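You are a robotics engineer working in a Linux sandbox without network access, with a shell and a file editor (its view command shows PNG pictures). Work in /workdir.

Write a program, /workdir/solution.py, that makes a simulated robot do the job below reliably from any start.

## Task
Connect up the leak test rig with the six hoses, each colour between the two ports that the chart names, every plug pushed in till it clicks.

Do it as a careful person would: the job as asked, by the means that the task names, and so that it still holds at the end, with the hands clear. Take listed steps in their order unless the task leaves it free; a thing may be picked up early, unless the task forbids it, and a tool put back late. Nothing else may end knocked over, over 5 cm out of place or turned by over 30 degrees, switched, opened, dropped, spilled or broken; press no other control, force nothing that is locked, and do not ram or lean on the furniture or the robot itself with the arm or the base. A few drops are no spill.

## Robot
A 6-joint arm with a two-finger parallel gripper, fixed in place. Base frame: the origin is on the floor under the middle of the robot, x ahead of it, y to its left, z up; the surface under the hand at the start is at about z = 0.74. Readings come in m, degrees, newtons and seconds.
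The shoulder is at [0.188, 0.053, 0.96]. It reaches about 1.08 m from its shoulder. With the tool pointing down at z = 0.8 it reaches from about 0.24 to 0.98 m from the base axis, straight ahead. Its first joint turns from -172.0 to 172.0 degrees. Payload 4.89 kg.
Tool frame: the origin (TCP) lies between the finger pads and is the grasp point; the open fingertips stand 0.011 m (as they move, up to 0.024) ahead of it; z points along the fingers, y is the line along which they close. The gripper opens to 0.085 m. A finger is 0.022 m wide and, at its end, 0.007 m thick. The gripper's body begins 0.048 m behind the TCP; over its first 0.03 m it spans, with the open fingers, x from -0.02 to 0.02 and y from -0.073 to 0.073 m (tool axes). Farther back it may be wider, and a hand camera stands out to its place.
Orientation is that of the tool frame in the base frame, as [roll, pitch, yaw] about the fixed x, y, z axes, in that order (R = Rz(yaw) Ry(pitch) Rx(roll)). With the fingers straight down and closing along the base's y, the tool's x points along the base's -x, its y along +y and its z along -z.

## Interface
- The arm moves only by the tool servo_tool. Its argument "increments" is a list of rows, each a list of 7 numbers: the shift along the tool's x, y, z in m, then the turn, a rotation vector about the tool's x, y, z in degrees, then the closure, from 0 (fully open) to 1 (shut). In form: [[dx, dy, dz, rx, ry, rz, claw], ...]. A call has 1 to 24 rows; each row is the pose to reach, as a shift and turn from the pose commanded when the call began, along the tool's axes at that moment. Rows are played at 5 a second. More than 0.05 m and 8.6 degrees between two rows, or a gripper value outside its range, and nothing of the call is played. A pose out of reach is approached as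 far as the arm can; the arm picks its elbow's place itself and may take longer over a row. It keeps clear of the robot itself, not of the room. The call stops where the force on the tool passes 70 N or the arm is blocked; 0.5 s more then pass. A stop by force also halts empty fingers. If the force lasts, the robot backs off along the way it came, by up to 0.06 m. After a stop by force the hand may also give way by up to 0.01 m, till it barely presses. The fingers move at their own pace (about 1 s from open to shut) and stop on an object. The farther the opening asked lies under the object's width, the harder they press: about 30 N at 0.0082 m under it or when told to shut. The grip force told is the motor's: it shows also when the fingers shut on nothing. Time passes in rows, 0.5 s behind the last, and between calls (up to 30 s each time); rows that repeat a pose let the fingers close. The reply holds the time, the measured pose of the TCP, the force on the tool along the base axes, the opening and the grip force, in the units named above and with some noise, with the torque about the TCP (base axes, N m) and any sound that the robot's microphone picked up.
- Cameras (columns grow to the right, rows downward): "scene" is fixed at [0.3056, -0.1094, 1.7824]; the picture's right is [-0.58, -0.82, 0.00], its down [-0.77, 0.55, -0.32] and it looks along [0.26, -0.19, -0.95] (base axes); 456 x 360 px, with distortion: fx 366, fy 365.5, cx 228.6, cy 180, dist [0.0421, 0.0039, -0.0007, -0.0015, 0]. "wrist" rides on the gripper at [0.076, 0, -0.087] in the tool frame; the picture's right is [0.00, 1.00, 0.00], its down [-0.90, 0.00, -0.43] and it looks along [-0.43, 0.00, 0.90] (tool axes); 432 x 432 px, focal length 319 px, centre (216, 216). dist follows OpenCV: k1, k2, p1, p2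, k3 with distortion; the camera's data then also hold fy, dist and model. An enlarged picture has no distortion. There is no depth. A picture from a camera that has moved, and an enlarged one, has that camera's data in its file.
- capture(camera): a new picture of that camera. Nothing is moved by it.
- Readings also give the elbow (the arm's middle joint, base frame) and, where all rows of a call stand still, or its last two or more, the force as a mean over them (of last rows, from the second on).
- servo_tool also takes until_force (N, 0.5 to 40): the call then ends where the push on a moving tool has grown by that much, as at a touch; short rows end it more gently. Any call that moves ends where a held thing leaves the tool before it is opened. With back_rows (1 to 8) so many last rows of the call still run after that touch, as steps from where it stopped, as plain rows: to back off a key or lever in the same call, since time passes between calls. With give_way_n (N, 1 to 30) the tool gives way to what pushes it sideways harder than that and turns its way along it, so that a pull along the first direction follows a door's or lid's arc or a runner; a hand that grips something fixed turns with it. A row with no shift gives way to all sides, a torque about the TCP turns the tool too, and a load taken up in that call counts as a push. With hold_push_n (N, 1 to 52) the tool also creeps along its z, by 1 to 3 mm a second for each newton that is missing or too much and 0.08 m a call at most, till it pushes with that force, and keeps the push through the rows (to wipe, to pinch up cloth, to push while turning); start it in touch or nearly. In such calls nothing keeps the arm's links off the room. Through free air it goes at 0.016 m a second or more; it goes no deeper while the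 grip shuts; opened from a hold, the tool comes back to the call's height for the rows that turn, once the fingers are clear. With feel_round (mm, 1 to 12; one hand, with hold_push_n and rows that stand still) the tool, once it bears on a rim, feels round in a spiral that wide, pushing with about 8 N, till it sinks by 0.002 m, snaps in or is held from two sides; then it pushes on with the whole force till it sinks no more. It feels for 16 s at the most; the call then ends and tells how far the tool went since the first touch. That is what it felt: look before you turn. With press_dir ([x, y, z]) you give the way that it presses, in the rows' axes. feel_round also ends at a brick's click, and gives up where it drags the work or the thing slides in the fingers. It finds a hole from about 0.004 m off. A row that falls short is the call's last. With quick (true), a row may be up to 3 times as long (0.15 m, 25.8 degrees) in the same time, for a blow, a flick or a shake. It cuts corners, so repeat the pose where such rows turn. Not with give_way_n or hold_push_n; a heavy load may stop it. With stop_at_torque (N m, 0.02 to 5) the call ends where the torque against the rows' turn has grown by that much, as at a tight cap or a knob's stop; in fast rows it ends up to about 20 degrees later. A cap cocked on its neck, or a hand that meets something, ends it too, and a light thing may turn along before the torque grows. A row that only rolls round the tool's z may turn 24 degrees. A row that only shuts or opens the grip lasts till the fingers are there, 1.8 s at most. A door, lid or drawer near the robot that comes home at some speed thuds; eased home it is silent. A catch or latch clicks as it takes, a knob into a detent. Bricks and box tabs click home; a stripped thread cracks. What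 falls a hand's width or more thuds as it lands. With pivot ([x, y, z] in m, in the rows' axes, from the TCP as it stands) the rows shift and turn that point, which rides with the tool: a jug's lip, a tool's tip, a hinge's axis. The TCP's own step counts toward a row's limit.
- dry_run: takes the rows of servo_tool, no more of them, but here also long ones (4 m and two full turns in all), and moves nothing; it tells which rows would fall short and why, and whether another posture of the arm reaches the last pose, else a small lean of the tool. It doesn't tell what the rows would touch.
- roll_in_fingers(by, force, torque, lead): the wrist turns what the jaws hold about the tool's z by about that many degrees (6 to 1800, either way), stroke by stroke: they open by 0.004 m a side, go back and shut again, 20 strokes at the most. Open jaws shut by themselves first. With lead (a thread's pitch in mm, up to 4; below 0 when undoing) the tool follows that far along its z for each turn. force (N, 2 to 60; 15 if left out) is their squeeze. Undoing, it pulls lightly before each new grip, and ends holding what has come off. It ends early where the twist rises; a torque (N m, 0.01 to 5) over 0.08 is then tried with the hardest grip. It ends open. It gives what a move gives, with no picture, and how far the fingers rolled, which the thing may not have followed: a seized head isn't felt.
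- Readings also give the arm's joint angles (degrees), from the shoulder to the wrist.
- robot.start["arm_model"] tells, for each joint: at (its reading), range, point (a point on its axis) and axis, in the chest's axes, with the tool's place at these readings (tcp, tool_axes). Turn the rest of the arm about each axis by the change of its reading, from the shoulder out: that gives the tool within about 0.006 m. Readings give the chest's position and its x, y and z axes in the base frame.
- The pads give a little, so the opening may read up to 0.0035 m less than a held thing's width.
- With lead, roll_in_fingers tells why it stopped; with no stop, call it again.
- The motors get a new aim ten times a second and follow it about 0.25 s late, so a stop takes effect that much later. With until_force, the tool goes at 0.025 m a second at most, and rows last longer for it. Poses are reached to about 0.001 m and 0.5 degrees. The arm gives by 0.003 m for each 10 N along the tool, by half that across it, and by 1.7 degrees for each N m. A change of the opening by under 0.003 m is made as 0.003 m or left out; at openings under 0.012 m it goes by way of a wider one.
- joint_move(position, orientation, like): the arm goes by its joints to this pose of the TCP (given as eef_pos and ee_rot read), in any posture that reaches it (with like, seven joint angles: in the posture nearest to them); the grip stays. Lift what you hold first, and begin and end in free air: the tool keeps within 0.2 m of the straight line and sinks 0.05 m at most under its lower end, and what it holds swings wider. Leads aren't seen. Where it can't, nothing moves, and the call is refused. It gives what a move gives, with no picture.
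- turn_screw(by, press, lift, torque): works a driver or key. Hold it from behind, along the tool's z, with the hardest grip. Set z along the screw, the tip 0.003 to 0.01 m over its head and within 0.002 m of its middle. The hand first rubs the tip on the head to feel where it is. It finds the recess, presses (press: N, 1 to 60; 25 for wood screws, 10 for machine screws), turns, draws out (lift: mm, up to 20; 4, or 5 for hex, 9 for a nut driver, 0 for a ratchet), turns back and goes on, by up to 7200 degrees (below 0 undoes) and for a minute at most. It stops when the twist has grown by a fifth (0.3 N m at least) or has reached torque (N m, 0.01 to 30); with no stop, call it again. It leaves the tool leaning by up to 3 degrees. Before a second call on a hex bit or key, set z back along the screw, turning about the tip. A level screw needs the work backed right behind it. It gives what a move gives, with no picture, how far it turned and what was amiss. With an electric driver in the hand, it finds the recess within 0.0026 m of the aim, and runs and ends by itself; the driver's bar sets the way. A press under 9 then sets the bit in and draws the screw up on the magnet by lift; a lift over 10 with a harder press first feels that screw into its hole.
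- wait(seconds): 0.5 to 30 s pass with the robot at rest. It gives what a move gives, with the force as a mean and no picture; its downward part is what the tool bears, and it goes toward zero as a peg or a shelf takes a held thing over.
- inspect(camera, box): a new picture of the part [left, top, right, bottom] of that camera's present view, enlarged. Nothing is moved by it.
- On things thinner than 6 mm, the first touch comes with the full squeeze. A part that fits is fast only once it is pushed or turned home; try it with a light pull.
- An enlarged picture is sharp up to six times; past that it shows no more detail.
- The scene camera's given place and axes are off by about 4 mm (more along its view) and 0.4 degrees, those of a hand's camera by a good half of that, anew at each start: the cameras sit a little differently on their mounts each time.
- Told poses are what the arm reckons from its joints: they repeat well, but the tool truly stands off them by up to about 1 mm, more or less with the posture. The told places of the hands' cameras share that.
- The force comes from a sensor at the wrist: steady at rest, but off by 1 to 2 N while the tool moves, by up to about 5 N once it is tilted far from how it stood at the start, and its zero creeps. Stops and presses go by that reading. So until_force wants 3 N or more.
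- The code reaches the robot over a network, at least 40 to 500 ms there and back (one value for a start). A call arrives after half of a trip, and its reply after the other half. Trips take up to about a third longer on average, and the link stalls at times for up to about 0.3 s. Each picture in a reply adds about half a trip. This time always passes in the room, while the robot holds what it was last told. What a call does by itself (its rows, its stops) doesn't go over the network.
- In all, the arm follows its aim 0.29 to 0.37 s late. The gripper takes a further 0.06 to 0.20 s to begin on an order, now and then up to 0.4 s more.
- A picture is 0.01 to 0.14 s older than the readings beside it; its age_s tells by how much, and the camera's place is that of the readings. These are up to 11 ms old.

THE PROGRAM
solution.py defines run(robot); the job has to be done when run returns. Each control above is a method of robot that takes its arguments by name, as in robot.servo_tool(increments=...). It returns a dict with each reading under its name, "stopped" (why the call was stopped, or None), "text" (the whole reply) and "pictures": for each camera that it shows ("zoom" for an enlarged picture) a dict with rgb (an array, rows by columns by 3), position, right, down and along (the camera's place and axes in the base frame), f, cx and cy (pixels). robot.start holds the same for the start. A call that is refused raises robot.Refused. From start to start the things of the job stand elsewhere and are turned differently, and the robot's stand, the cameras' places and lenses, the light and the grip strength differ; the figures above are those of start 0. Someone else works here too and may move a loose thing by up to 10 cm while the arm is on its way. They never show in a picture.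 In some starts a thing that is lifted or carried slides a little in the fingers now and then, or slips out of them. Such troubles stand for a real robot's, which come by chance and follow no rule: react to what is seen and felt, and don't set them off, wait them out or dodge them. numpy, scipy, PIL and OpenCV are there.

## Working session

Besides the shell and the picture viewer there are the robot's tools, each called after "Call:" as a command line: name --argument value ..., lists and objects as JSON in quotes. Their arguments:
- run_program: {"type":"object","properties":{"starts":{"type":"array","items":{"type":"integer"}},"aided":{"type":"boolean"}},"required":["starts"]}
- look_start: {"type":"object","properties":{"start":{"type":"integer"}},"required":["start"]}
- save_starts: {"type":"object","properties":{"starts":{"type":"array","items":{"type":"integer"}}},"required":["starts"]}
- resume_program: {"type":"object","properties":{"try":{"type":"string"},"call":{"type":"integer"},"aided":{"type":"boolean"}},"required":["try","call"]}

Start 0 reads:
time_s: 0.0
eef_pos: [0.3506, -0.3536, 1.0582]
ee_rot: [-179.9, -0.1, -179.9]
wrist_force: [0.0, 0.0, 0.0]
torque: [0.0, 0.0, 0.0]
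opening: 0.0853
grip_force: 0.0
joint angles: [-67.6, -6.2, 0.0, 108.3, 102.2, 90.1, -67.6]
elbow: [0.0491, 0.0449, 1.3828]
chest position: [0.0, 0.0001, 0.96]
chest axes: [[1.0, 0.0004, 0.0], [-0.0004, 1.0, 0.0], [0.0, 0.0, 1.0]]
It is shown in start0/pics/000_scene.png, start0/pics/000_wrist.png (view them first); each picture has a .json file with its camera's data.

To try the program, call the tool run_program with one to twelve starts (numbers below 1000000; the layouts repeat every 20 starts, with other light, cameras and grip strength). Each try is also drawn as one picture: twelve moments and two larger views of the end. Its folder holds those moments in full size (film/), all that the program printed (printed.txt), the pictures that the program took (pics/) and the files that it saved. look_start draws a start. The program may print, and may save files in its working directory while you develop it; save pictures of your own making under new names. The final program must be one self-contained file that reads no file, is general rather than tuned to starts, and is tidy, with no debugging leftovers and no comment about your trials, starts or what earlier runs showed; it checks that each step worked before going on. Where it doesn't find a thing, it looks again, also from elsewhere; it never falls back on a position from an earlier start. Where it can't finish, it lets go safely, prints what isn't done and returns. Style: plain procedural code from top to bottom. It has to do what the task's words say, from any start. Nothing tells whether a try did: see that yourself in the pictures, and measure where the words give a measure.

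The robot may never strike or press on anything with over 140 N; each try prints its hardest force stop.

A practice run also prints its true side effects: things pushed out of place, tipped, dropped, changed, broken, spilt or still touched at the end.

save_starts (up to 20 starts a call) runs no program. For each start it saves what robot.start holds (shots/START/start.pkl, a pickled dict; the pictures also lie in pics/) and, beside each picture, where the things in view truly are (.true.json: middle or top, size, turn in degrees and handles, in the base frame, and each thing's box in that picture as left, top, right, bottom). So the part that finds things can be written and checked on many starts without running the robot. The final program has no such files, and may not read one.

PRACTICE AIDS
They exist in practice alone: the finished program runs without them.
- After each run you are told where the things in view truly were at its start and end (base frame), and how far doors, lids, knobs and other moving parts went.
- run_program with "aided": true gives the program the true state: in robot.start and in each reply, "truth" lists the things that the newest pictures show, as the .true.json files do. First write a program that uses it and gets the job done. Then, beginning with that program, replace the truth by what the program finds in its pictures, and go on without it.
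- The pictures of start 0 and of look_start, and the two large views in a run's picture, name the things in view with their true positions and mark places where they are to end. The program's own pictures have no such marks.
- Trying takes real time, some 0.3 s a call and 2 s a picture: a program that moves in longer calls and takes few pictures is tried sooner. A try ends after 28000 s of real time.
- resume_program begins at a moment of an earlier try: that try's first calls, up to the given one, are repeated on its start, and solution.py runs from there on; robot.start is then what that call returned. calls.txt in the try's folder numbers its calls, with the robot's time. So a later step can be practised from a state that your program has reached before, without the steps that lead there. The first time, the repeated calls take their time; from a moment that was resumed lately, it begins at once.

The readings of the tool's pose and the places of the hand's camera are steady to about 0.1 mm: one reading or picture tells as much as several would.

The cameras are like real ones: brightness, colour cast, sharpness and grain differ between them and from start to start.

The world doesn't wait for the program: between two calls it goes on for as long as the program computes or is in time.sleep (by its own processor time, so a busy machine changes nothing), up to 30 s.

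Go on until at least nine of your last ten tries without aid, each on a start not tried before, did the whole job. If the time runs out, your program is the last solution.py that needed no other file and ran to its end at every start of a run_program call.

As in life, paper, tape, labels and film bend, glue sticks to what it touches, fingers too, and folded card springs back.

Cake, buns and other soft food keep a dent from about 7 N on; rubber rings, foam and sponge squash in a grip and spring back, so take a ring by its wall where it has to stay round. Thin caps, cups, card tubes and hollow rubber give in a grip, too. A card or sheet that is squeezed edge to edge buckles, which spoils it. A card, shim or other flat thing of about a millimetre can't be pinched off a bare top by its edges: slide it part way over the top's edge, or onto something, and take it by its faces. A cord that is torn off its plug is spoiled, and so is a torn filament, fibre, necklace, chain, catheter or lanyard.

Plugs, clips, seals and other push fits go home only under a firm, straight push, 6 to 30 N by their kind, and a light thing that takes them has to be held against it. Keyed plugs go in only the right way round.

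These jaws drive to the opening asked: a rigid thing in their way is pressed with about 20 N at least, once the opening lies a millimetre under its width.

```bash
cd /workdir; ls -laR . | head -50; cat start0/pics/*.json; nproc; free -g; python3 -c "import cv2, numpy, scipy; print(cv2.__version__, numpy.__version__, scipy.__version__)"; pip list 2>/dev/null
```

```text
.:
total 16
drwxr-xr-x  4 agent agent 4096 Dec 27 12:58 .
drwxr-xr-x 22 root  root  4096 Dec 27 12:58 ..
drwxr-xr-x  2 agent agent 4096 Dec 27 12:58 pics
drwxr-xr-x  3 agent agent 4096 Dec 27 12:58 start0

./pics:
total 8
drwxr-xr-x 2 agent agent 4096 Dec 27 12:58 .
drwxr-xr-x 4 agent agent 4096 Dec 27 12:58 ..

./start0:
total 12
drwxr-xr-x 3 agent agent 4096 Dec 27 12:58 .
drwxr-xr-x 4 agent agent 4096 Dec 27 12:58 ..
drwxr-xr-x 2 agent agent 4096 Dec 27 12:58 pics

./start0/pics:
total 544
drwxr-xr-x 2 agent agent   4096 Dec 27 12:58 .
drwxr-xr-x 3 agent agent   4096 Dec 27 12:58 ..
-rw-r--r-- 1 agent agent    278 Jan  1  1970 000_scene.json
-rw-r--r-- 1 agent agent 301525 Jan  1  1970 000_scene.png
-rw-r--r-- 1 agent agent    198 Jan  1  1970 000_wrist.json
-rw-r--r-- 1 agent agent 236456 Jan  1  1970 000_wrist.png
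{"position": [0.3056, -0.1094, 1.7824], "right": [-0.5769, -0.8168, 0.0], "down": [-0.7731, 0.546, -0.3229], "along": [0.2637, -0.1863, -0.9464], "f": 366.0, "cx": 228.6, "cy": 180.0, "fy": 365.5, "dist": [0.0421, 0.0039, -0.0007, -0.0015, 0], "model": "radial", "age_s": 0.021}{"position": [0.2747, -0.3526, 1.1459], "right": [-0.0017, 1.0, -0.0026], "down": [0.9025, 0.0027, 0.4306], "along": [0.4306, -0.0016, -0.9025], "f": 318.9, "cx": 216.0, "cy": 216.0, "age_s": 0.034}2
               total        used        free      shared  buff/cache   available
Mem:               3           0           3           0           0           3
Swap:              0           0           0
4.12.0 2.3.5 1.16.1
```

View /workdir/start0/pics/000_scene.png

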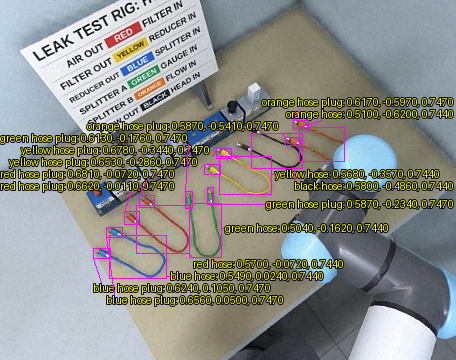

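View /workdir/start0/pics/000_wrist.png

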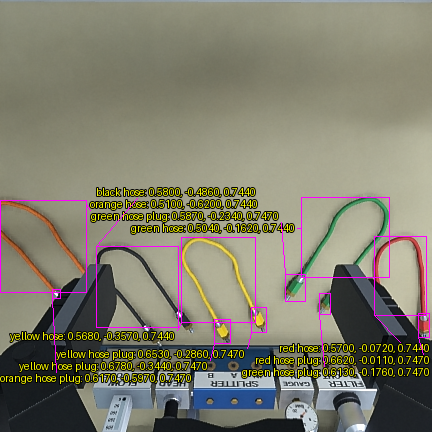

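Call:
save_starts --starts '[0,1,2,3,4,5,6,7,8,9,10,11,12,13,14,15,16,17,18,19]'

```text
shots/0: start.pkl, pics/000_scene.true.json, pics/000_wrist.true.json
shots/1: start.pkl, pics/000_scene.true.json, pics/000_wrist.true.json
shots/2: start.pkl, pics/000_scene.true.json, pics/000_wrist.true.json
shots/3: start.pkl, pics/000_scene.true.json, pics/000_wrist.true.json
shots/4: start.pkl, pics/000_scene.true.json, pics/000_wrist.true.json
shots/5: start.pkl, pics/000_scene.true.json, pics/000_wrist.true.json
shots/6: start.pkl, pics/000_scene.true.json, pics/000_wrist.true.json
shots/7: start.pkl, pics/000_scene.true.json, pics/000_wrist.true.json
shots/8: start.pkl, pics/000_scene.true.json, pics/000_wrist.true.json
shots/9: start.pkl, pics/000_scene.true.json, pics/000_wrist.true.json
shots/10: start.pkl, pics/000_scene.true.json, pics/000_wrist.true.json
shots/11: start.pkl, pics/000_scene.true.json, pics/000_wrist.true.json
shots/12: start.pkl, pics/000_scene.true.json, pics/000_wrist.true.json
shots/13: start.pkl, pics/000_scene.true.json, pics/000_wrist.true.json
shots/14: start.pkl, pics/000_scene.true.json, pics/000_wrist.true.json
shots/15: start.pkl, pics/000_scene.true.json, pics/000_wrist.true.json
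shots/16: start.pkl, pics/000_scene.true.json, pics/000_wrist.true.json
shots/17: start.pkl, pics/000_scene.true.json, pics/000_wrist.true.json
shots/18: start.pkl, pics/000_scene.true.json, pics/000_wrist.true.json
shots/19: start.pkl, pics/000_scene.true.json, pics/000_wrist.true.json
```

Call:
look_start --start 1

```text
time_s: 0.0
eef_pos: [0.1661, 0.426, 1.0713]
ee_rot: [179.9, 0.0, -180.0]
wrist_force: [0.0, 0.0, 0.0]
torque: [0.0, 0.0, 0.0]
opening: 0.0851
grip_force: 0.0
joint angles: [58.2, -9.3, 0.0, 109.1, 99.8, 90.0, 58.3]
elbow: [0.018, -0.055, 1.3789]
chest position: [0.0002, -0.0001, 0.9601]
chest axes: [[1.0, 0.0, 0.0], [0.0, 1.0, 0.0], [0.0, 0.0, 1.0]]
pictures: runs/002_start1/pics/000_scene.png, runs/002_start1/pics/000_wrist.png
```

```bash
cd /workdir; ls -R shots/0 runs; cat shots/0/pics/000_scene.true.json; echo; cat shots/0/pics/000_wrist.true.json; python3 -c "
import pickle
d=pickle.load(open('shots/0/start.pkl','rb'))
for k,v in d.items():
    if k!='pictures': print(k,v)
for k,v in d['pictures'].items():
    print(k,{a:(b if a!='rgb' else b.shape) for a,b in v.items()})
"
python3 -c "
import cv2,numpy as np,pickle
for nm in ['scene','wrist']:
  ims=[pickle.load(open(f'shots/{i}/start.pkl','rb'))['pictures'][nm]['rgb'][...,::-1] for i in range(20)]
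  print([i.shape for i in ims])
  for p in range(2):
    cv2.imwrite(f'pics/m_{nm}{p}.png',np.vstack([np.hstack([ims[(p*12+r*4+c)%20] for c in range(4)]) for r in range(3 if p==0 else 2)]))
"
```

```text
runs:
002_start1

runs/002_start1:
pics

runs/002_start1/pics:
000_scene.json
000_scene.png
000_wrist.json
000_wrist.png

shots/0:
pics
start.pkl

shots/0/pics:
000_scene.json
000_scene.png
000_scene.true.json
000_wrist.json
000_wrist.png
000_wrist.true.json
{"time_s": 0.0, "things": [{"name": "red hose", "centre": [0.57, -0.072, 0.744], "corners": [[0.501, -0.073, 0.743], [0.52, -0.112, 0.743], [0.657, -0.08, 0.747], [0.639, -0.018, 0.747]], "top_z": 0.747, "box": [136, 205, 189, 253]}, {"name": "red hose plug", "centre": [0.662, -0.011, 0.747], "size": [0.016, 0.014, 0.051], "yaw": -73.0, "tilt": 90, "foot_top_z": [0.74, 0.754], "box": [124, 211, 139, 224]}, {"name": "red hose plug", "centre": [0.681, -0.072, 0.747], "size": [0.016, 0.014, 0.051], "yaw": -73.0, "tilt": 90, "foot_top_z": [0.74, 0.754], "box": [139, 195, 154, 207]}, {"name": "yellow hose", "centre": [0.568, -0.357, 0.744], "corners": [[0.504, -0.374, 0.743], [0.522, -0.404, 0.743], [0.656, -0.354, 0.747], [0.63, -0.295, 0.747]], "top_z": 0.747, "box": [219, 156, 271, 194]}, {"name": "yellow hose plug", "centre": [0.653, -0.286, 0.747], "size": [0.016, 0.014, 0.051], "yaw": -67.0, "tilt": 90, "foot_top_z": [0.74, 0.754], "box": [204, 164, 220, 174]}, {"name": "yellow hose plug", "centre": [0.678, -0.344, 0.747], "size": [0.016, 0.014, 0.051], "yaw": -67.0, "tilt": 90, "foot_top_z": [0.74, 0.754], "box": [216, 148, 231, 158]}, {"name": "blue hose", "centre": [0.549, 0.024, 0.744], "corners": [[0.487, 0.02, 0.743], [0.508, -0.027, 0.743], [0.635, 0.037, 0.747], [0.602, 0.092, 0.747]], "top_z": 0.747, "box":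 [109, 235, 166, 278]}, {"name": "blue hose plug", "centre": [0.624, 0.105, 0.747], "size": [0.016, 0.014, 0.051], "yaw": -60.0, "tilt": 90, "foot_top_z": [0.74, 0.754], "box": [93, 248, 110, 258]}, {"name": "blue hose plug", "centre": [0.656, 0.05, 0.747], "size": [0.016, 0.014, 0.051], "yaw": -60.0, "tilt": 90, "foot_top_z": [0.74, 0.754], "box": [106, 227, 122, 237]}, {"name": "green hose", "centre": [0.504, -0.162, 0.744], "corners": [[0.441, -0.158, 0.743], [0.565, -0.224, 0.747], [0.591, -0.166, 0.747], [0.459, -0.118, 0.743]], "top_z": 0.747, "box": [189, 203, 221, 257]}, {"name": "green hose plug", "centre": [0.613, -0.176, 0.747], "size": [0.016, 0.014, 0.051], "yaw": -114.0, "tilt": 90, "foot_top_z": [0.74, 0.754], "box": [185, 191, 192, 208]}, {"name": "green hose plug", "centre": [0.587, -0.234, 0.747], "size": [0.016, 0.014, 0.051], "yaw": -114.0, "tilt": 90, "foot_top_z": [0.74, 0.754], "box": [207, 187, 213, 204]}, {"name": "orange hose", "centre": [0.51, -0.62, 0.744], "corners": [[0.447, -0.642, 0.743], [0.468, -0.671, 0.743], [0.596, -0.609, 0.747], [0.565, -0.553, 0.747]], "top_z": 0.747, "box": [299, 127, 344, 161]}, {"name": "orange hose plug", "centre": [0.587, -0.541, 0.747], "size": [0.016, 0.014, 0.051], "yaw": -61.0, "tilt": 90, "foot_top_z": [0.74, 0.754], "box": [285, 137, 300, 145]}, {"name": "orange hose plug", "centre": [0.617, -0.597, 0.747], "size": [0.016, 0.014, 0.051], "yaw": -61.0, "tilt": 90, "foot_top_z": [0.74, 0.754], "box": [293, 120, 308, 129]}, {"name": "black hose", "centre": [0.58, -0.486, 0.744], "corners": [[0.518, -0.495, 0.743], [0.539, -0.534, 0.743], [0.666, -0.475, 0.747], [0.635, -0.419, 0.747]], "top_z": 0.747, "box": [251, 133, 302, 168]}]}
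{"time_s": 0.0, "things": [{"name": "red hose", "centre": [0.57, -0.072, 0.744], "corners": [[0.501, -0.073, 0.743], [0.52, -0.112, 0.743], [0.657, -0.08, 0.747], [0.639, -0.018, 0.747]], "top_z": 0.747, "box": [374, 236, 426, 315]}, {"name": "red hose plug", "centre": [0.662, -0.011, 0.747], "size": [0.016, 0.014, 0.051], "yaw": -73.0, "tilt": 90, "foot_top_z": [0.74, 0.754], "box": [418, 313, 429, 337]}, {"name": "red hose plug", "centre": [0.681, -0.072, 0.747], "size": [0.016, 0.014, 0.051], "yaw": -73.0, "tilt": 90, "foot_top_z": [0.74, 0.754]}, {"name": "yellow hose", "centre": [0.568, -0.357, 0.744], "corners": [[0.504, -0.374, 0.743], [0.522, -0.404, 0.743], [0.656, -0.354, 0.747], [0.63, -0.295, 0.747]], "top_z": 0.747, "box": [181, 237, 255, 322]}, {"name": "yellow hose plug", "centre": [0.653, -0.286, 0.747], "size": [0.016, 0.014, 0.051], "yaw": -67.0, "tilt": 90, "foot_top_z": [0.74, 0.754], "box": [251, 307, 266, 332]}, {"name": "yellow hose plug", "centre": [0.678, -0.344, 0.747], "size": [0.016, 0.014, 0.051], "yaw": -67.0, "tilt": 90, "foot_top_z": [0.74, 0.754], "box": [214, 319, 230, 343]}, {"name": "blue hose", "centre": [0.549, 0.024, 0.744], "corners": [[0.487, 0.02, 0.743], [0.508, -0.027, 0.743], [0.635, 0.037, 0.747], [0.602, 0.092, 0.747]], "top_z": 0.747}, {"name": "blue hose plug", "centre": [0.624, 0.105, 0.747], "size": [0.016, 0.014, 0.051], "yaw": -60.0, "tilt": 90, "foot_top_z": [0.74, 0.754]}, {"name": "blue hose plug", "centre": [0.656, 0.05, 0.747], "size": [0.016, 0.014, 0.051], "yaw": -60.0, "tilt": 90, "foot_top_z": [0.74, 0.754]}, {"name": "green hose", "centre": [0.504, -0.162, 0.744], "corners": [[0.441, -0.158, 0.743], [0.565, -0.224, 0.747], [0.591, -0.166, 0.747], [0.459, -0.118, 0.743]], "top_z": 0.747, "box": [301, 197, 389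, 277]}, {"name": "green hose plug", "centre": [0.613, -0.176, 0.747], "size": [0.016, 0.014, 0.051], "yaw": -114.0, "tilt": 90, "foot_top_z": [0.74, 0.754], "box": [319, 293, 330, 314]}, {"name": "green hose plug", "centre": [0.587, -0.234, 0.747], "size": [0.016, 0.014, 0.051], "yaw": -114.0, "tilt": 90, "foot_top_z": [0.74, 0.754], "box": [285, 274, 305, 301]}, {"name": "orange hose", "centre": [0.51, -0.62, 0.744], "corners": [[0.447, -0.642, 0.743], [0.468, -0.671, 0.743], [0.596, -0.609, 0.747], [0.565, -0.553, 0.747]], "top_z": 0.747, "box": [0, 200, 86, 292]}, {"name": "orange hose plug", "centre": [0.587, -0.541, 0.747], "size": [0.016, 0.014, 0.051], "yaw": -61.0, "tilt": 90, "foot_top_z": [0.74, 0.754]}, {"name": "orange hose plug", "centre": [0.617, -0.597, 0.747], "size": [0.016, 0.014, 0.051], "yaw": -61.0, "tilt": 90, "foot_top_z": [0.74, 0.754], "box": [52, 289, 60, 298]}, {"name": "black hose", "centre": [0.58, -0.486, 0.744], "corners": [[0.518, -0.495, 0.743], [0.539, -0.534, 0.743], [0.666, -0.475, 0.747], [0.635, -0.419, 0.747]], "top_z": 0.747, "box": [96, 246, 178, 327]}]}stopped None
text time_s: 0.0
eef_pos: [0.3506, -0.3536, 1.0582]
ee_rot: [-179.9, -0.1, -179.9]
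wrist_force: [0.0, 0.0, 0.0]
torque: [0.0, 0.0, 0.0]
opening: 0.0853
grip_force: 0.0
joint angles: [-67.6, -6.2, 0.0, 108.3, 102.2, 90.1, -67.6]
elbow: [0.0491, 0.0449, 1.3828]
chest position: [0.0, 0.0001, 0.96]
chest axes: [[1.0, 0.0004, 0.0], [-0.0004, 1.0, 0.0], [0.0, 0.0, 1.0]]
time_s 0.0
eef_pos [0.3506, -0.3536, 1.0582]
ee_rot [-179.9, -0.1, -179.9]
wrist_force [0.0, 0.0, 0.0]
torque [0.0, 0.0, 0.0]
opening 0.0853
grip_force 0.0
joint angles [-67.6, -6.2, 0.0, 108.3, 102.2, 90.1, -67.6]
elbow [0.0491, 0.0449, 1.3828]
chest position [0.0, 0.0001, 0.96]
chest axes [[1.0, 0.0004, 0.0], [-0.0004, 1.0, 0.0], [0.0, 0.0, 1.0]]
arm_model {'at': [-67.56, -6.19, 0.0, 108.33, 102.23, 90.1, -67.6], 'range': [[-170.0, 170.0], [-95.0, 112.0], [0.0, 0.0], [2.0, 164.0], [-66.0, 273.0], [-170.0, 170.0], [-175.0, 175.0]], 'point': [[0.06, 0.0, 0.0], [0.1876, 0.0527, 0.0], [0.1876, 0.0527, 0.0], [0.049, 0.045, 0.4225], [0.1953, -0.3092, 0.3401], [0.3127, -0.2607, 0.3401], [0.3507, -0.3534, 0.2402]], 'axis': [[0.0, 0.0, 1.0], [0.9243, 0.3817, 0.0], [0.0, 0.0, 0.0], [0.9243, 0.3817, 0.0], [-0.9243, -0.3817, 0.0], [-0.3817, 0.9243, -0.0016], [-0.001, -0.0021, -1.0]], 'slides': [False, False, False, False, False, False, False], 'tcp': [0.3506, -0.3537, 0.0982], 'tool_axes': [[-1.0, -0.0008, 0.001], [-0.0008, 1.0, -0.0021], [-0.001, -0.0021, -1.0]]}
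scene {'position': array([ 0.3056, -0.1094,  1.7824]), 'right': array([-0.5769, -0.8168,  0.    ]), 'down': array([-0.7731,  0.546 , -0.3229]), 'along': array([ 0.2637, -0.1863, -0.9464]), 'f': 366.0, 'cx': 228.6, 'cy': 180.0, 'fy': 365.5, 'dist': array([ 0.0421,  0.0039, -0.0007, -0.0015,  0.    ]), 'model': 'radial', 'age_s': 0.021, 'rgb': (360, 456, 3)}
wrist {'position': array([ 0.2747, -0.3526,  1.1459]), 'right': array([-0.0017,  1.    , -0.0026]), 'down': array([0.9025, 0.0027, 0.4306]), 'along': array([ 0.4306, -0.0016, -0.9025]), 'f': 318.9, 'cx': 216.0, 'cy': 216.0, 'age_s': 0.034, 'rgb': (432, 432, 3)}
[(360, 456, 3), (360, 456, 3), (360, 456, 3), (360, 456, 3), (360, 456, 3), (360, 456, 3), (360, 456, 3), (360, 456, 3), (360, 456, 3), (360, 456, 3), (360, 456, 3), (360, 456, 3), (360, 456, 3), (360, 456, 3), (360, 456, 3), (360, 456, 3), (360, 456, 3), (360, 456, 3), (360, 456, 3), (360, 456, 3)]
[(432, 432, 3), (432, 432, 3), (432, 432, 3), (432, 432, 3), (432, 432, 3), (432, 432, 3), (432, 432, 3), (432, 432, 3), (432, 432, 3), (432, 432, 3), (432, 432, 3), (432, 432, 3), (432, 432, 3), (432, 432, 3), (432, 432, 3), (432, 432, 3), (432, 432, 3), (432, 432, 3), (432, 432, 3), (432, 432, 3)]
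```

View /workdir/pics/m_scene0.png

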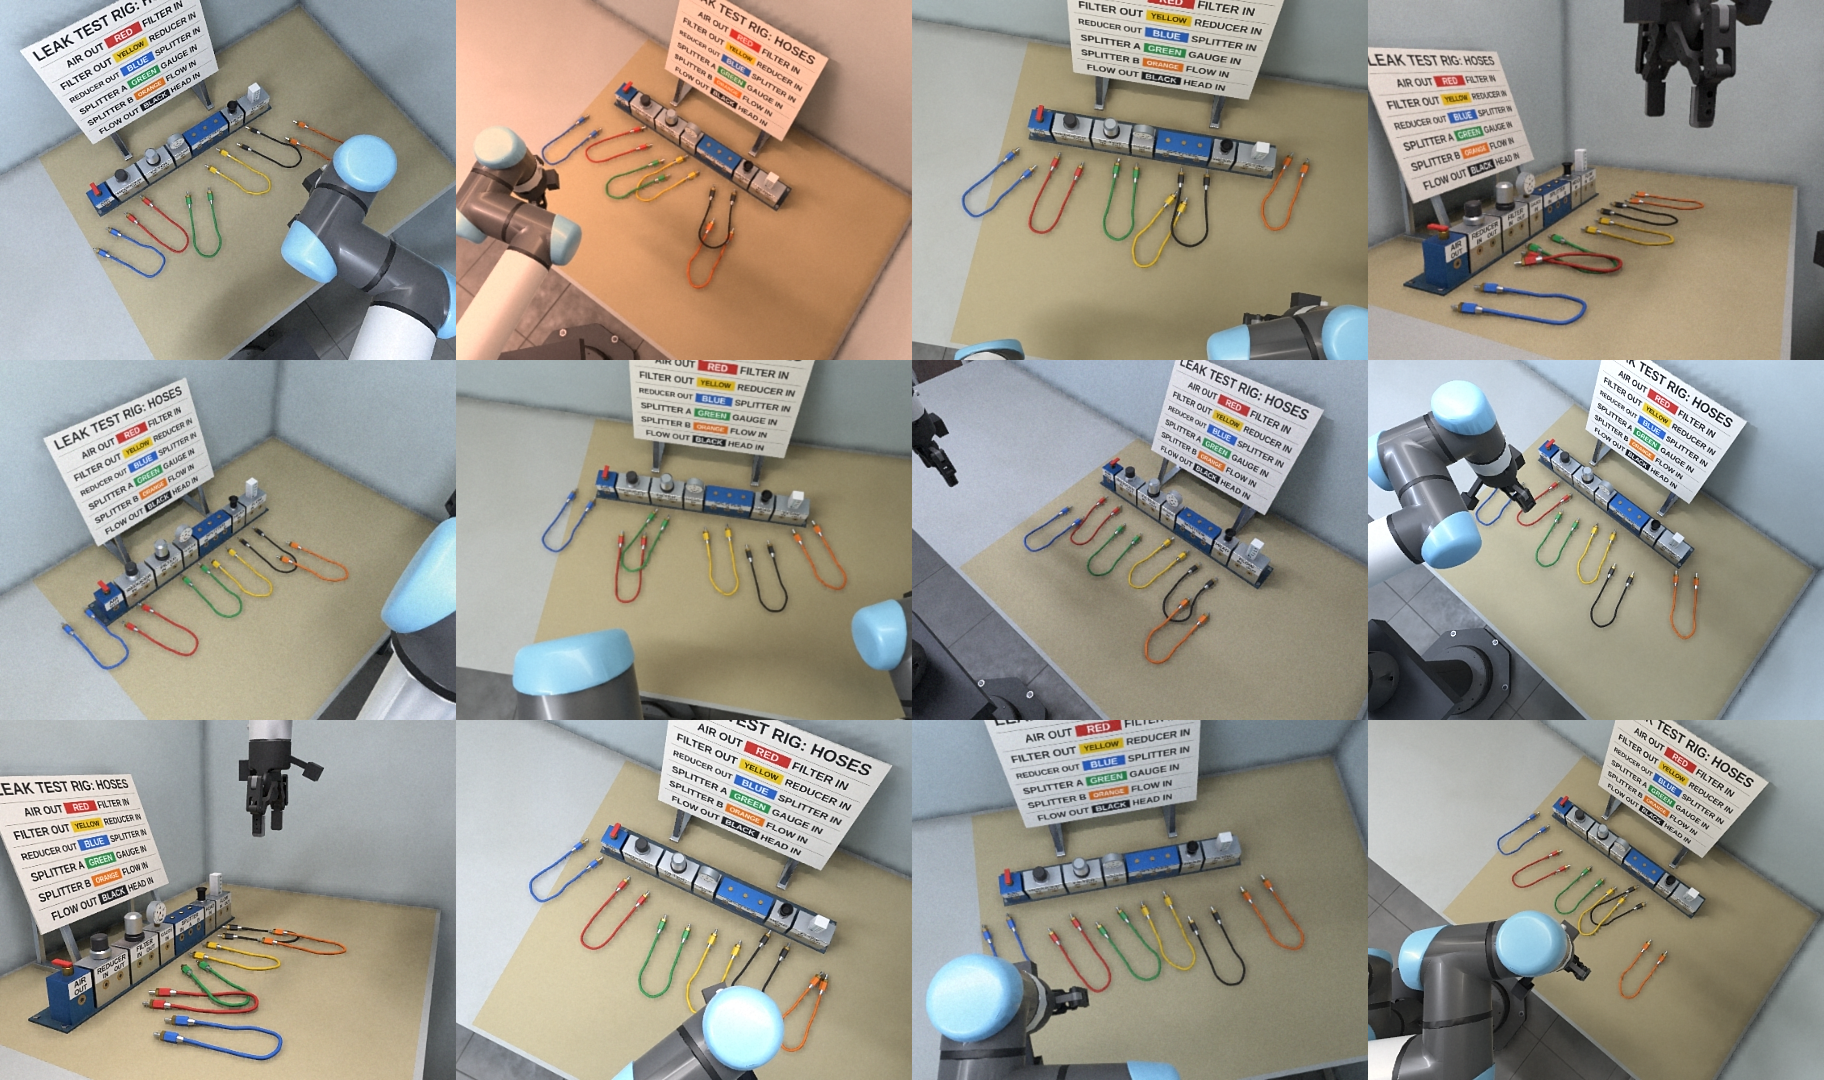

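View /workdir/pics/m_scene1.png

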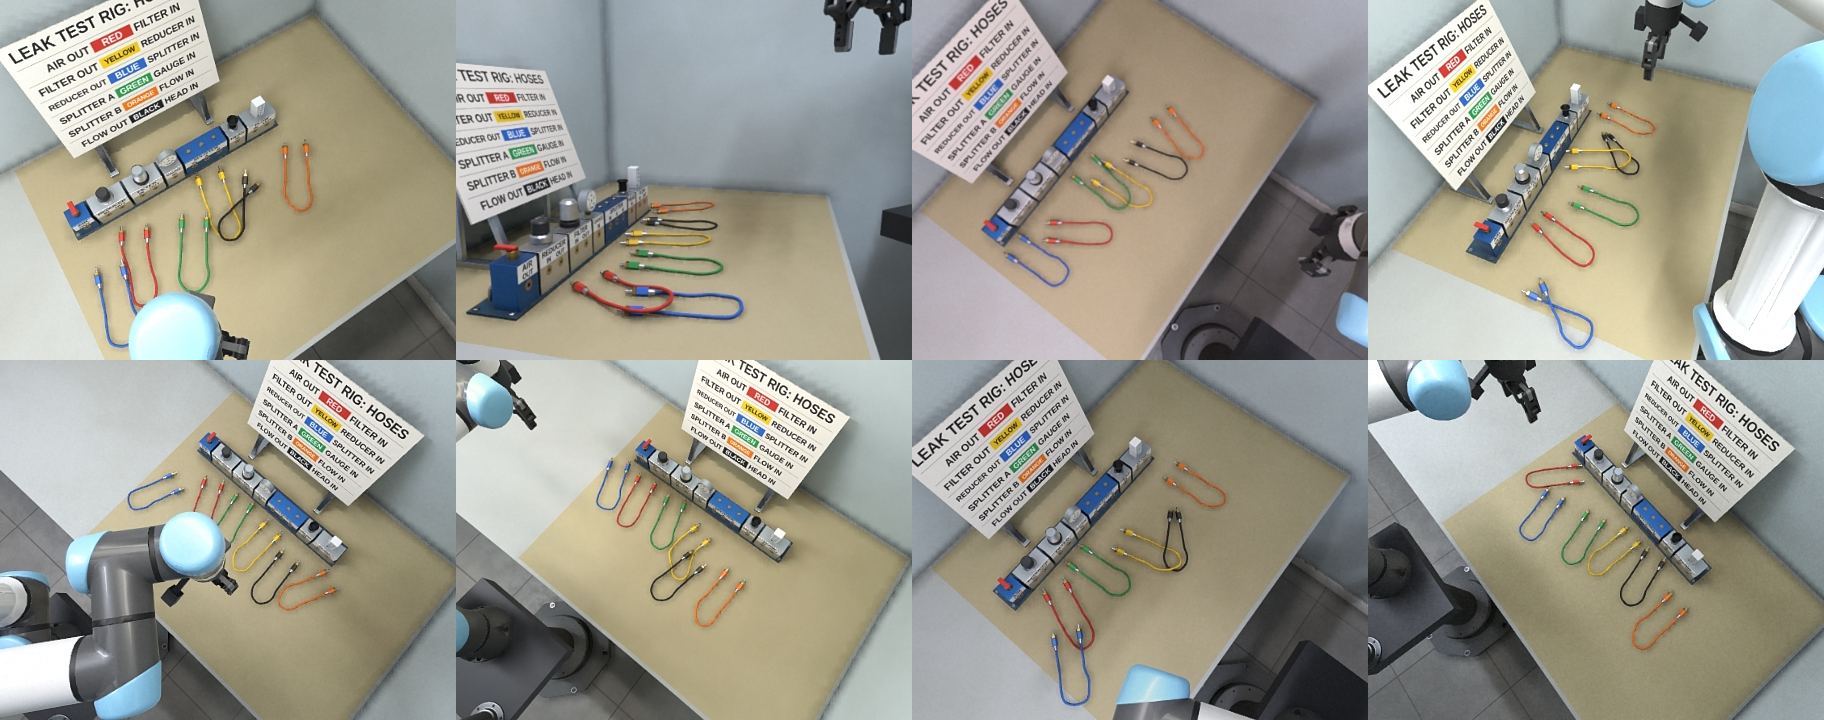

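View /workdir/pics/m_wrist0.png

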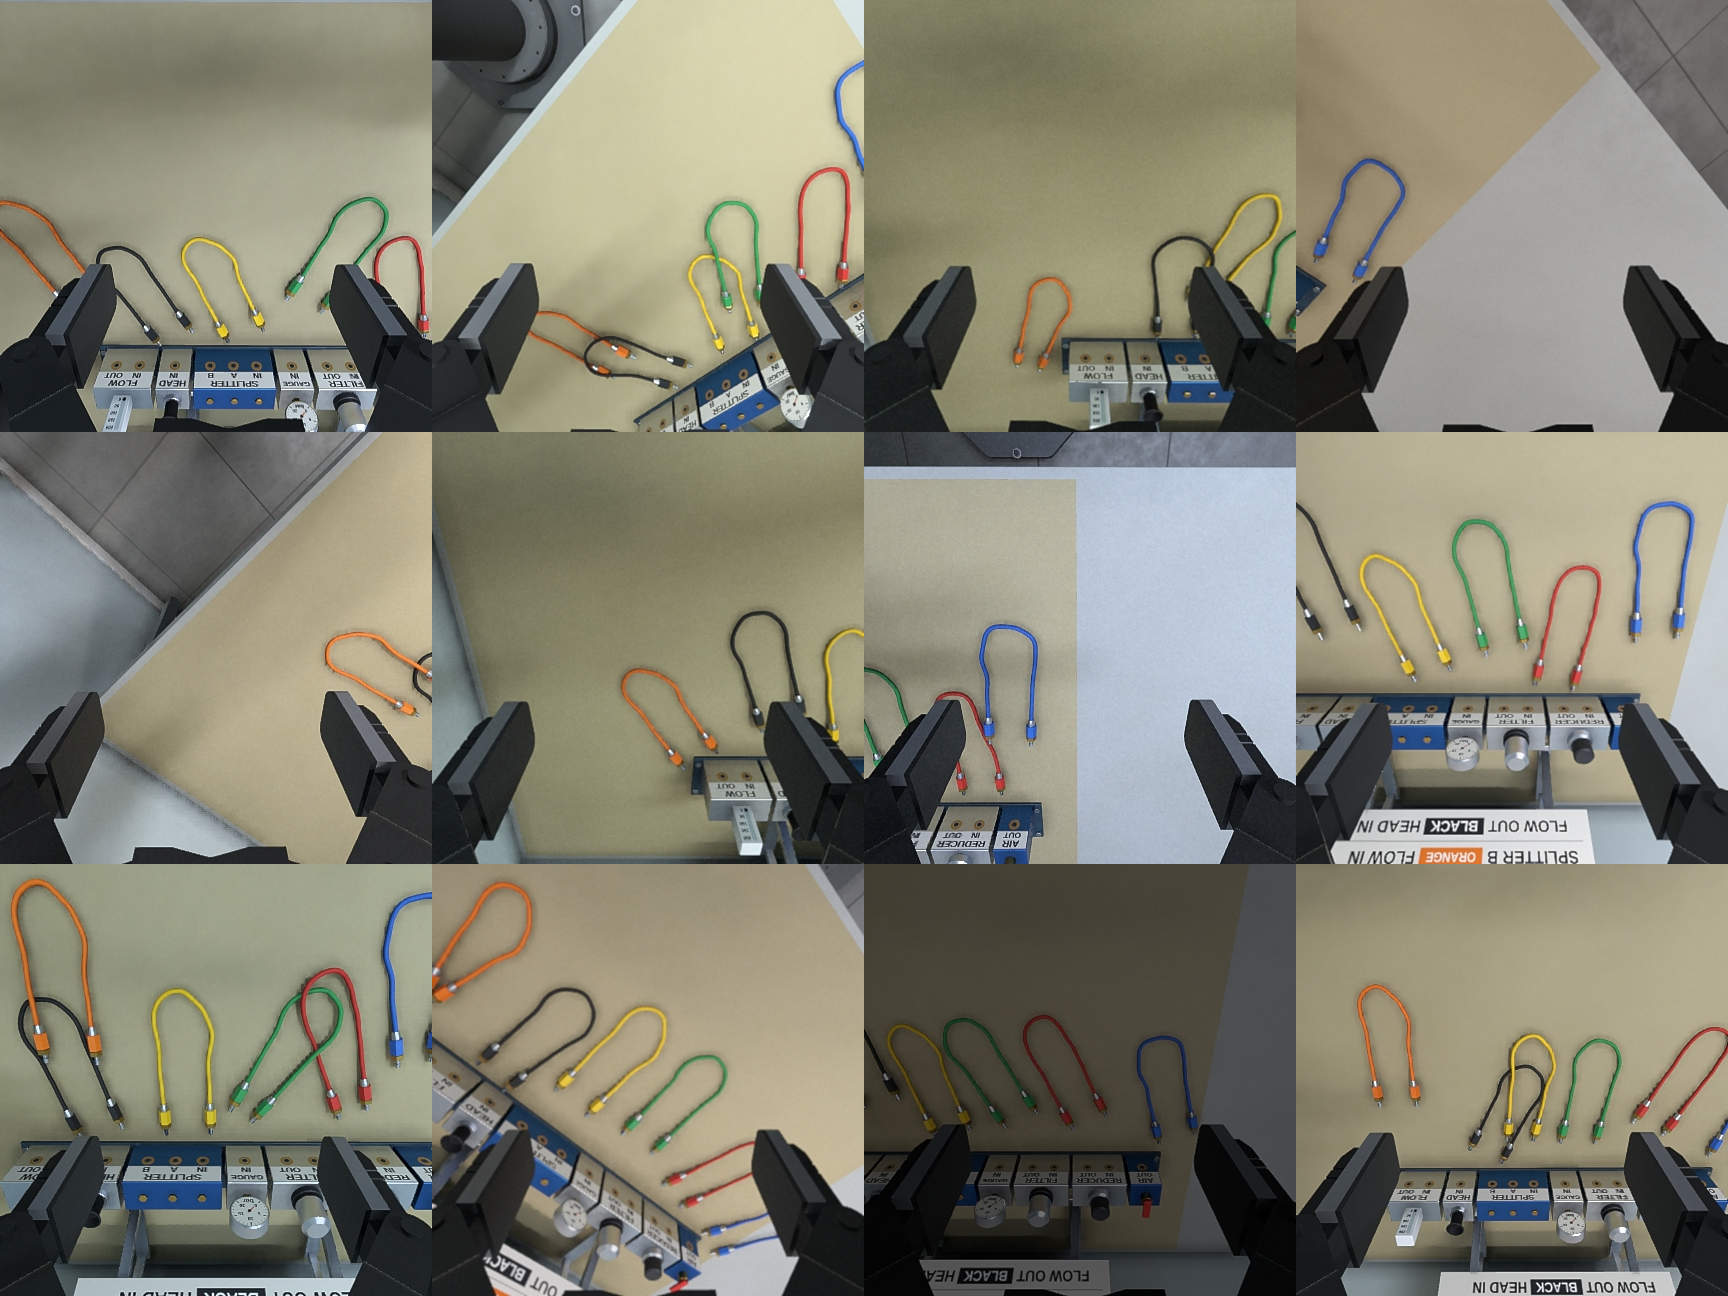

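```bash
cd /workdir; python3 -c "
import pickle,json,numpy as np
for i in range(20):
  d=pickle.load(open(f'shots/{i}/start.pkl','rb'))
  print(i,d['eef_pos'],d['ee_rot'],d['joint angles'],d['chest position'],d['arm_model']['point'][0], 'cam',d['pictures']['scene']['position'],d['pictures']['wrist']['f'])
  t=json.load(open(f'shots/{i}/pics/000_scene.true.json'))
  print('    ',set(x['name'] for x in t['things'] if 'hose' not in x['name']), ' '.join('%s(%.2f,%.2f,%.3f,%d,%d)'%(x['name'][:3],*x['centre'],x['yaw'],x['tilt']) for x in t['things'] if 'plug' in x['name']))
"

```

```text
0 [0.3506, -0.3536, 1.0582] [-179.9, -0.1, -179.9] [-67.6, -6.2, 0.0, 108.3, 102.2, 90.1, -67.6] [0.0, 0.0001, 0.96] [0.06, 0.0, 0.0] cam [ 0.3056 -0.1094  1.7824] 318.9
     set() red(0.66,-0.01,0.747,-73,90) red(0.68,-0.07,0.747,-73,90) yel(0.65,-0.29,0.747,-67,90) yel(0.68,-0.34,0.747,-67,90) blu(0.62,0.10,0.747,-60,90) blu(0.66,0.05,0.747,-60,90) gre(0.61,-0.18,0.747,-114,90) gre(0.59,-0.23,0.747,-114,90) ora(0.59,-0.54,0.747,-61,90) ora(0.62,-0.60,0.747,-61,90)
1 [0.1661, 0.426, 1.0713] [179.9, 0.0, -180.0] [58.2, -9.3, 0.0, 109.1, 99.8, 90.0, 58.3] [0.0002, -0.0001, 0.9601] [0.06, 0.0, 0.0] cam [0.4216 0.0491 2.0793] 318.9
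     set() red(0.39,0.73,0.747,-79,90) red(0.40,0.67,0.747,-79,90) yel(0.51,0.60,0.747,-70,90) yel(0.54,0.55,0.747,-68,90) blu(0.22,0.79,0.747,-57,90) blu(0.25,0.74,0.747,-57,90) gre(0.43,0.61,0.747,-77,90) gre(0.44,0.55,0.748,-74,86) ora(0.56,0.38,0.747,-37,90) ora(0.61,0.34,0.747,-37,90)
2 [0.3695, -0.4264, 1.0553] [180.0, 0.0, -179.9] [-68.7, 3.7, 0.0, 99.1, 102.8, 90.0, -68.9] [-0.0, -0.0001, 0.9602] [0.06, 0.0, 0.0] cam [ 0.3751 -0.1832  1.8724] 318.9
     set() red(0.67,0.08,0.747,-103,90) red(0.65,0.02,0.747,-103,90) yel(0.62,-0.22,0.747,-120,90) yel(0.61,-0.25,0.747,-106,90) blu(0.67,0.19,0.747,-126,90) blu(0.63,0.14,0.747,-126,90) gre(0.68,-0.07,0.747,-91,90) gre(0.67,-0.12,0.747,-85,90) ora(0.77,-0.49,0.747,-111,90) ora(0.76,-0.54,0.747,-103,90)
3 [0.5926, -0.0256, 1.0626] [180.0, 0.1, 179.9] [-17.3, 4.3, 0.0, 97.3, 101.7, 90.0, -17.2] [-0.0, -0.0, 0.96] [0.06, 0.0, 0.0] cam [0.8286 0.3695 1.1133] 318.9
     set() red(0.68,-0.38,0.748,80,85) red(0.67,-0.41,0.748,41,93) yel(0.52,-0.49,0.747,-139,90) yel(0.47,-0.54,0.747,-139,90) blu(0.80,-0.26,0.747,-122,90) blu(0.76,-0.31,0.747,-121,90) gre(0.66,-0.44,0.747,-152,90) gre(0.60,-0.47,0.747,-151,90) ora(0.34,-0.65,0.747,-131,90) ora(0.29,-0.70,0.747,-131,90)
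4 [0.5819, -0.191, 1.0735] [180.0, 0.0, -180.0] [-34.1, 7.1, 0.0, 92.6, 99.8, 90.0, -34.0] [0.0, -0.0, 0.9601] [0.06, 0.0, 0.0] cam [-0.0269  0.3026  1.6773] 318.9
     set() red(0.53,0.56,0.747,-30,90) red(0.59,0.53,0.747,-30,90) yel(0.74,0.35,0.747,-46,90) yel(0.79,0.30,0.747,-46,90) blu(0.53,0.71,0.747,-41,90) blu(0.57,0.67,0.747,-41,90) gre(0.68,0.43,0.747,-48,90) gre(0.72,0.38,0.747,-48,90) ora(0.76,0.15,0.748,-30,87) ora(0.81,0.12,0.747,-30,90)
5 [0.3956, -0.4862, 1.0643] [-179.9, 0.0, -179.9] [-68.5, 12.1, 0.0, 88.1, 100.3, 90.0, -68.6] [-0.0, -0.0002, 0.9598] [0.06, 0.0, 0.0] cam [ 0.2579 -0.1338  1.8027] 318.9
     set() red(0.60,0.11,0.747,-85,90) red(0.60,0.04,0.747,-85,90) yel(0.65,-0.13,0.747,-73,90) yel(0.67,-0.19,0.747,-73,90) blu(0.71,0.28,0.747,-108,90) blu(0.69,0.22,0.747,-108,90) gre(0.68,0.03,0.747,-116,90) gre(0.67,-0.01,0.747,-106,90) ora(0.68,-0.39,0.747,-57,90) ora(0.72,-0.44,0.747,-57,90)
6 [0.4057, 0.1747, 1.0451] [180.0, 0.0, 180.0] [6.6, -16.4, 0.0, 118.3, 101.9, 90.0, 6.6] [-0.0002, 0.0002, 0.9599] [0.06, 0.0, 0.0] cam [ 0.2421 -0.5594  1.6266] 318.9
     set() red(0.76,0.04,0.747,-90,90) red(0.76,-0.02,0.747,-90,90) yel(0.77,-0.22,0.747,-97,90) yel(0.77,-0.29,0.747,-97,90) blu(0.66,0.10,0.747,-94,90) blu(0.65,0.04,0.747,-94,90) gre(0.72,-0.08,0.747,-86,90) gre(0.72,-0.14,0.747,-85,90) ora(0.65,-0.38,0.748,-93,85) ora(0.64,-0.45,0.747,-94,90)
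7 [0.6357, -0.0635, 1.1185] [-180.0, 0.0, -179.8] [-19.7, 9.7, 0.0, 83.0, 92.8, 90.0, -19.8] [0.0, -0.0001, 0.96] [0.06, 0.0, 0.0] cam [ 0.5073 -0.4288  1.7986] 318.9
     set() red(0.83,0.04,0.747,-99,90) red(0.82,-0.02,0.747,-99,90) yel(0.79,-0.17,0.747,-72,90) yel(0.81,-0.23,0.747,-72,90) blu(0.73,0.19,0.747,-83,90) blu(0.74,0.13,0.747,-83,90) gre(0.75,-0.04,0.747,-77,90) gre(0.77,-0.11,0.747,-77,90) ora(0.83,-0.47,0.747,-58,90) ora(0.87,-0.52,0.747,-58,90)
8 [0.5598, -0.0248, 1.042] [180.0, 0.0, -180.0] [-18.4, 0.5, 0.0, 104.4, 104.9, 90.0, -18.4] [0.0001, 0.0, 0.96] [0.06, 0.0, 0.0] cam [0.2576 0.7472 1.1527] 318.9
     set() red(0.68,0.18,0.747,-74,90) red(0.70,0.14,0.747,-66,90) yel(0.72,-0.03,0.747,-88,90) yel(0.72,-0.09,0.747,-88,90) blu(0.61,0.26,0.747,-82,90) blu(0.62,0.21,0.747,-73,90) gre(0.71,0.04,0.748,-126,88) gre(0.69,0.01,0.747,-116,90) ora(0.61,-0.18,0.747,-90,90) ora(0.61,-0.24,0.748,-91,86)
9 [0.3371, -0.4375, 1.101] [180.0, 0.0, 180.0] [-72.6, 1.4, 0.0, 94.6, 96.0, 90.0, -72.6] [0.0001, 0.0001, 0.96] [0.06, 0.0, 0.0] cam [ 0.3628 -0.3822  1.8173] 318.9
     set() red(0.73,-0.35,0.747,-148,90) red(0.67,-0.39,0.747,-148,90) yel(0.52,-0.52,0.747,-135,90) yel(0.47,-0.56,0.747,-135,90) blu(0.86,-0.28,0.747,-159,90) blu(0.81,-0.30,0.747,-159,90) gre(0.60,-0.41,0.747,-131,90) gre(0.55,-0.46,0.747,-131,90) ora(0.34,-0.71,0.747,-152,90) ora(0.33,-0.73,0.747,-132,90)
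10 [0.5143, 0.0618, 1.1312] [180.0, 0.0, 180.0] [-9.3, -7.2, 0.0, 98.5, 91.2, 90.0, -9.3] [-0.0001, -0.0, 0.9599] [0.06, 0.0, 0.0] cam [ 0.453  -0.0802  1.8173] 318.9
     set() red(0.71,0.10,0.747,-65,90) red(0.74,0.04,0.747,-65,90) yel(0.74,-0.14,0.747,-76,90) yel(0.76,-0.20,0.747,-76,90) blu(0.75,0.26,0.747,-73,90) blu(0.77,0.20,0.747,-73,90) gre(0.71,-0.02,0.747,-63,90) gre(0.74,-0.08,0.747,-63,90) ora(0.73,-0.40,0.747,-71,90) ora(0.75,-0.46,0.747,-70,90)
11 [0.5191, -0.2778, 1.1421] [-180.0, 0.0, 180.0] [-45.6, 3.7, 0.0, 86.3, 90.0, 90.0, -45.6] [-0.0, -0.0001, 0.9599] [0.06, 0.0, 0.0] cam [ 0.5413 -0.3559  1.7879] 318.9
     set() red(0.76,0.01,0.747,-115,90) red(0.74,-0.05,0.747,-115,90) yel(0.77,-0.23,0.747,-101,90) yel(0.77,-0.28,0.748,-94,88) blu(0.82,0.16,0.747,-104,90) blu(0.81,0.10,0.747,-104,90) gre(0.78,-0.12,0.747,-99,90) gre(0.78,-0.19,0.747,-98,90) ora(0.70,-0.44,0.747,-90,90) ora(0.70,-0.51,0.747,-90,90)
12 [0.3468, 0.2708, 1.0975] [-180.0, 0.0, -180.0] [23.5, -16.4, 0.0, 110.5, 94.1, 90.0, 23.5] [-0.0001, 0.0001, 0.9599] [0.06, 0.0, 0.0] cam [0.3528 0.2193 1.7505] 318.9
     set() red(0.53,0.55,0.747,-71,90) red(0.56,0.49,0.747,-71,90) yel(0.72,0.40,0.747,-61,90) yel(0.75,0.34,0.747,-61,90) blu(0.42,0.57,0.747,-59,90) blu(0.46,0.52,0.747,-59,90) gre(0.60,0.41,0.747,-76,90) gre(0.61,0.35,0.747,-76,90) ora(0.86,0.18,0.747,-79,90) ora(0.88,0.13,0.747,-77,90)
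13 [-0.0523, 0.5273, 1.1448] [179.9, 0.1, -180.0] [87.7, 4.0, 0.0, 85.5, 89.7, 90.1, 87.7] [-0.0002, 0.0001, 0.9601] [0.06, 0.0, 0.0] cam [-0.4582  1.0511  1.0814] 318.9
     set() red(0.23,0.86,0.747,-73,90) red(0.25,0.80,0.747,-73,90) yel(0.39,0.70,0.747,-28,90) yel(0.44,0.66,0.747,-28,90) blu(0.11,0.81,0.747,-34,90) blu(0.16,0.78,0.747,-34,90) gre(0.27,0.75,0.747,-42,90) gre(0.32,0.70,0.747,-42,90) ora(0.58,0.52,0.747,-9,90) ora(0.64,0.51,0.747,-9,90)
14 [0.256, -0.3817, 1.1036] [180.0, 0.0, 179.9] [-81.0, -11.3, 0.0, 105.9, 94.6, 90.0, -81.0] [0.0001, -0.0001, 0.96] [0.06, 0.0, 0.0] cam [ 0.5191 -0.1426  1.8474] 318.9
     set() red(0.77,-0.04,0.747,-59,90) red(0.80,-0.08,0.747,-54,90) yel(0.77,-0.26,0.747,-84,90) yel(0.77,-0.32,0.747,-87,90) blu(0.83,0.07,0.747,-85,90) blu(0.84,0.01,0.747,-85,90) gre(0.82,-0.31,0.747,80,90) gre(0.82,-0.23,0.747,90,91) ora(0.73,-0.53,0.747,-105,90) ora(0.72,-0.59,0.747,-105,90)
15 [0.4878, -0.4053, 1.0871] [180.0, -0.1, -179.9] [-56.6, 11.5, 0.0, 85.4, 96.9, 90.0, -56.6] [0.0, 0.0001, 0.9598] [0.06, 0.0, 0.0] cam [0.3364 0.3182 1.5896] 318.9
     set() red(0.67,-0.07,0.747,-112,90) red(0.66,-0.11,0.747,-104,90) yel(0.67,-0.30,0.747,-66,90) yel(0.69,-0.36,0.748,-67,88) blu(0.59,0.10,0.749,90,98) blu(0.58,0.07,0.747,50,88) gre(0.60,-0.17,0.747,-92,90) gre(0.60,-0.24,0.747,-92,90) ora(0.67,-0.55,0.747,-102,90) ora(0.65,-0.61,0.747,-102,90)
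16 [0.522, -0.2041, 1.1419] [180.0, -0.1, 180.0] [-39.2, -0.6, 0.0, 90.8, 90.1, 90.0, -39.2] [0.0001, 0.0, 0.96] [0.06, 0.0, 0.0] cam [ 0.5012 -0.2839  1.8022] 318.9
     set() red(0.75,0.06,0.747,-65,90) red(0.78,0.00,0.747,-65,90) yel(0.77,-0.20,0.747,-92,90) yel(0.77,-0.26,0.747,-92,90) blu(0.68,0.16,0.747,-112,90) blu(0.66,0.10,0.747,-112,90) gre(0.78,-0.06,0.747,-78,90) gre(0.79,-0.12,0.747,-78,90) ora(0.78,-0.45,0.747,-114,90) ora(0.76,-0.51,0.747,-114,90)
17 [0.5625, 0.2056, 1.0759] [180.0, 0.0, -180.0] [8.0, 5.3, 0.0, 94.3, 99.6, 90.0, 7.9] [-0.0, -0.0, 0.9601] [0.06, 0.0, 0.0] cam [ 0.3814 -0.4514  1.7875] 318.9
     set() red(0.72,0.00,0.747,-76,90) red(0.73,-0.06,0.747,-77,90) yel(0.69,-0.27,0.747,-105,90) yel(0.68,-0.33,0.747,-105,90) blu(0.70,0.12,0.747,-67,90) blu(0.73,0.06,0.747,-66,90) gre(0.72,-0.13,0.747,-72,90) gre(0.74,-0.19,0.747,-72,90) ora(0.63,-0.44,0.747,-92,90) ora(0.63,-0.50,0.747,-92,90)
18 [0.453, 0.3054, 1.092] [180.0, 0.1, 180.0] [22.2, -1.3, 0.0, 98.8, 97.6, 90.0, 22.3] [-0.0001, -0.0001, 0.9601] [0.06, 0.0, 0.0] cam [0.4453 0.1107 1.8061] 318.9
     set() red(0.78,0.13,0.747,-109,90) red(0.75,0.07,0.747,-109,90) yel(0.70,-0.10,0.747,-75,90) yel(0.72,-0.16,0.747,-74,90) blu(0.68,0.20,0.747,-127,90) blu(0.64,0.14,0.748,-129,87) gre(0.78,0.02,0.747,-85,90) gre(0.79,-0.04,0.747,-85,90) ora(0.73,-0.37,0.747,-86,90) ora(0.73,-0.44,0.747,-86,90)
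19 [0.617, -0.044, 1.1494] [-180.0, 0.0, -179.9] [-18.4, 6.8, 0.0, 81.8, 88.6, 90.0, -18.4] [-0.0, 0.0, 0.9601] [0.06, 0.0, 0.0] cam [ 0.4277 -0.5496  1.7528] 318.9
     set() red(0.74,-0.04,0.747,-122,90) red(0.71,-0.10,0.747,-122,90) yel(0.72,-0.33,0.747,-89,90) yel(0.72,-0.40,0.747,-89,90) blu(0.60,-0.06,0.747,-70,90) blu(0.62,-0.12,0.747,-70,90) gre(0.65,-0.21,0.747,-70,90) gre(0.68,-0.27,0.747,-70,90) ora(0.68,-0.59,0.747,-87,90) ora(0.69,-0.65,0.747,-87,90)
```

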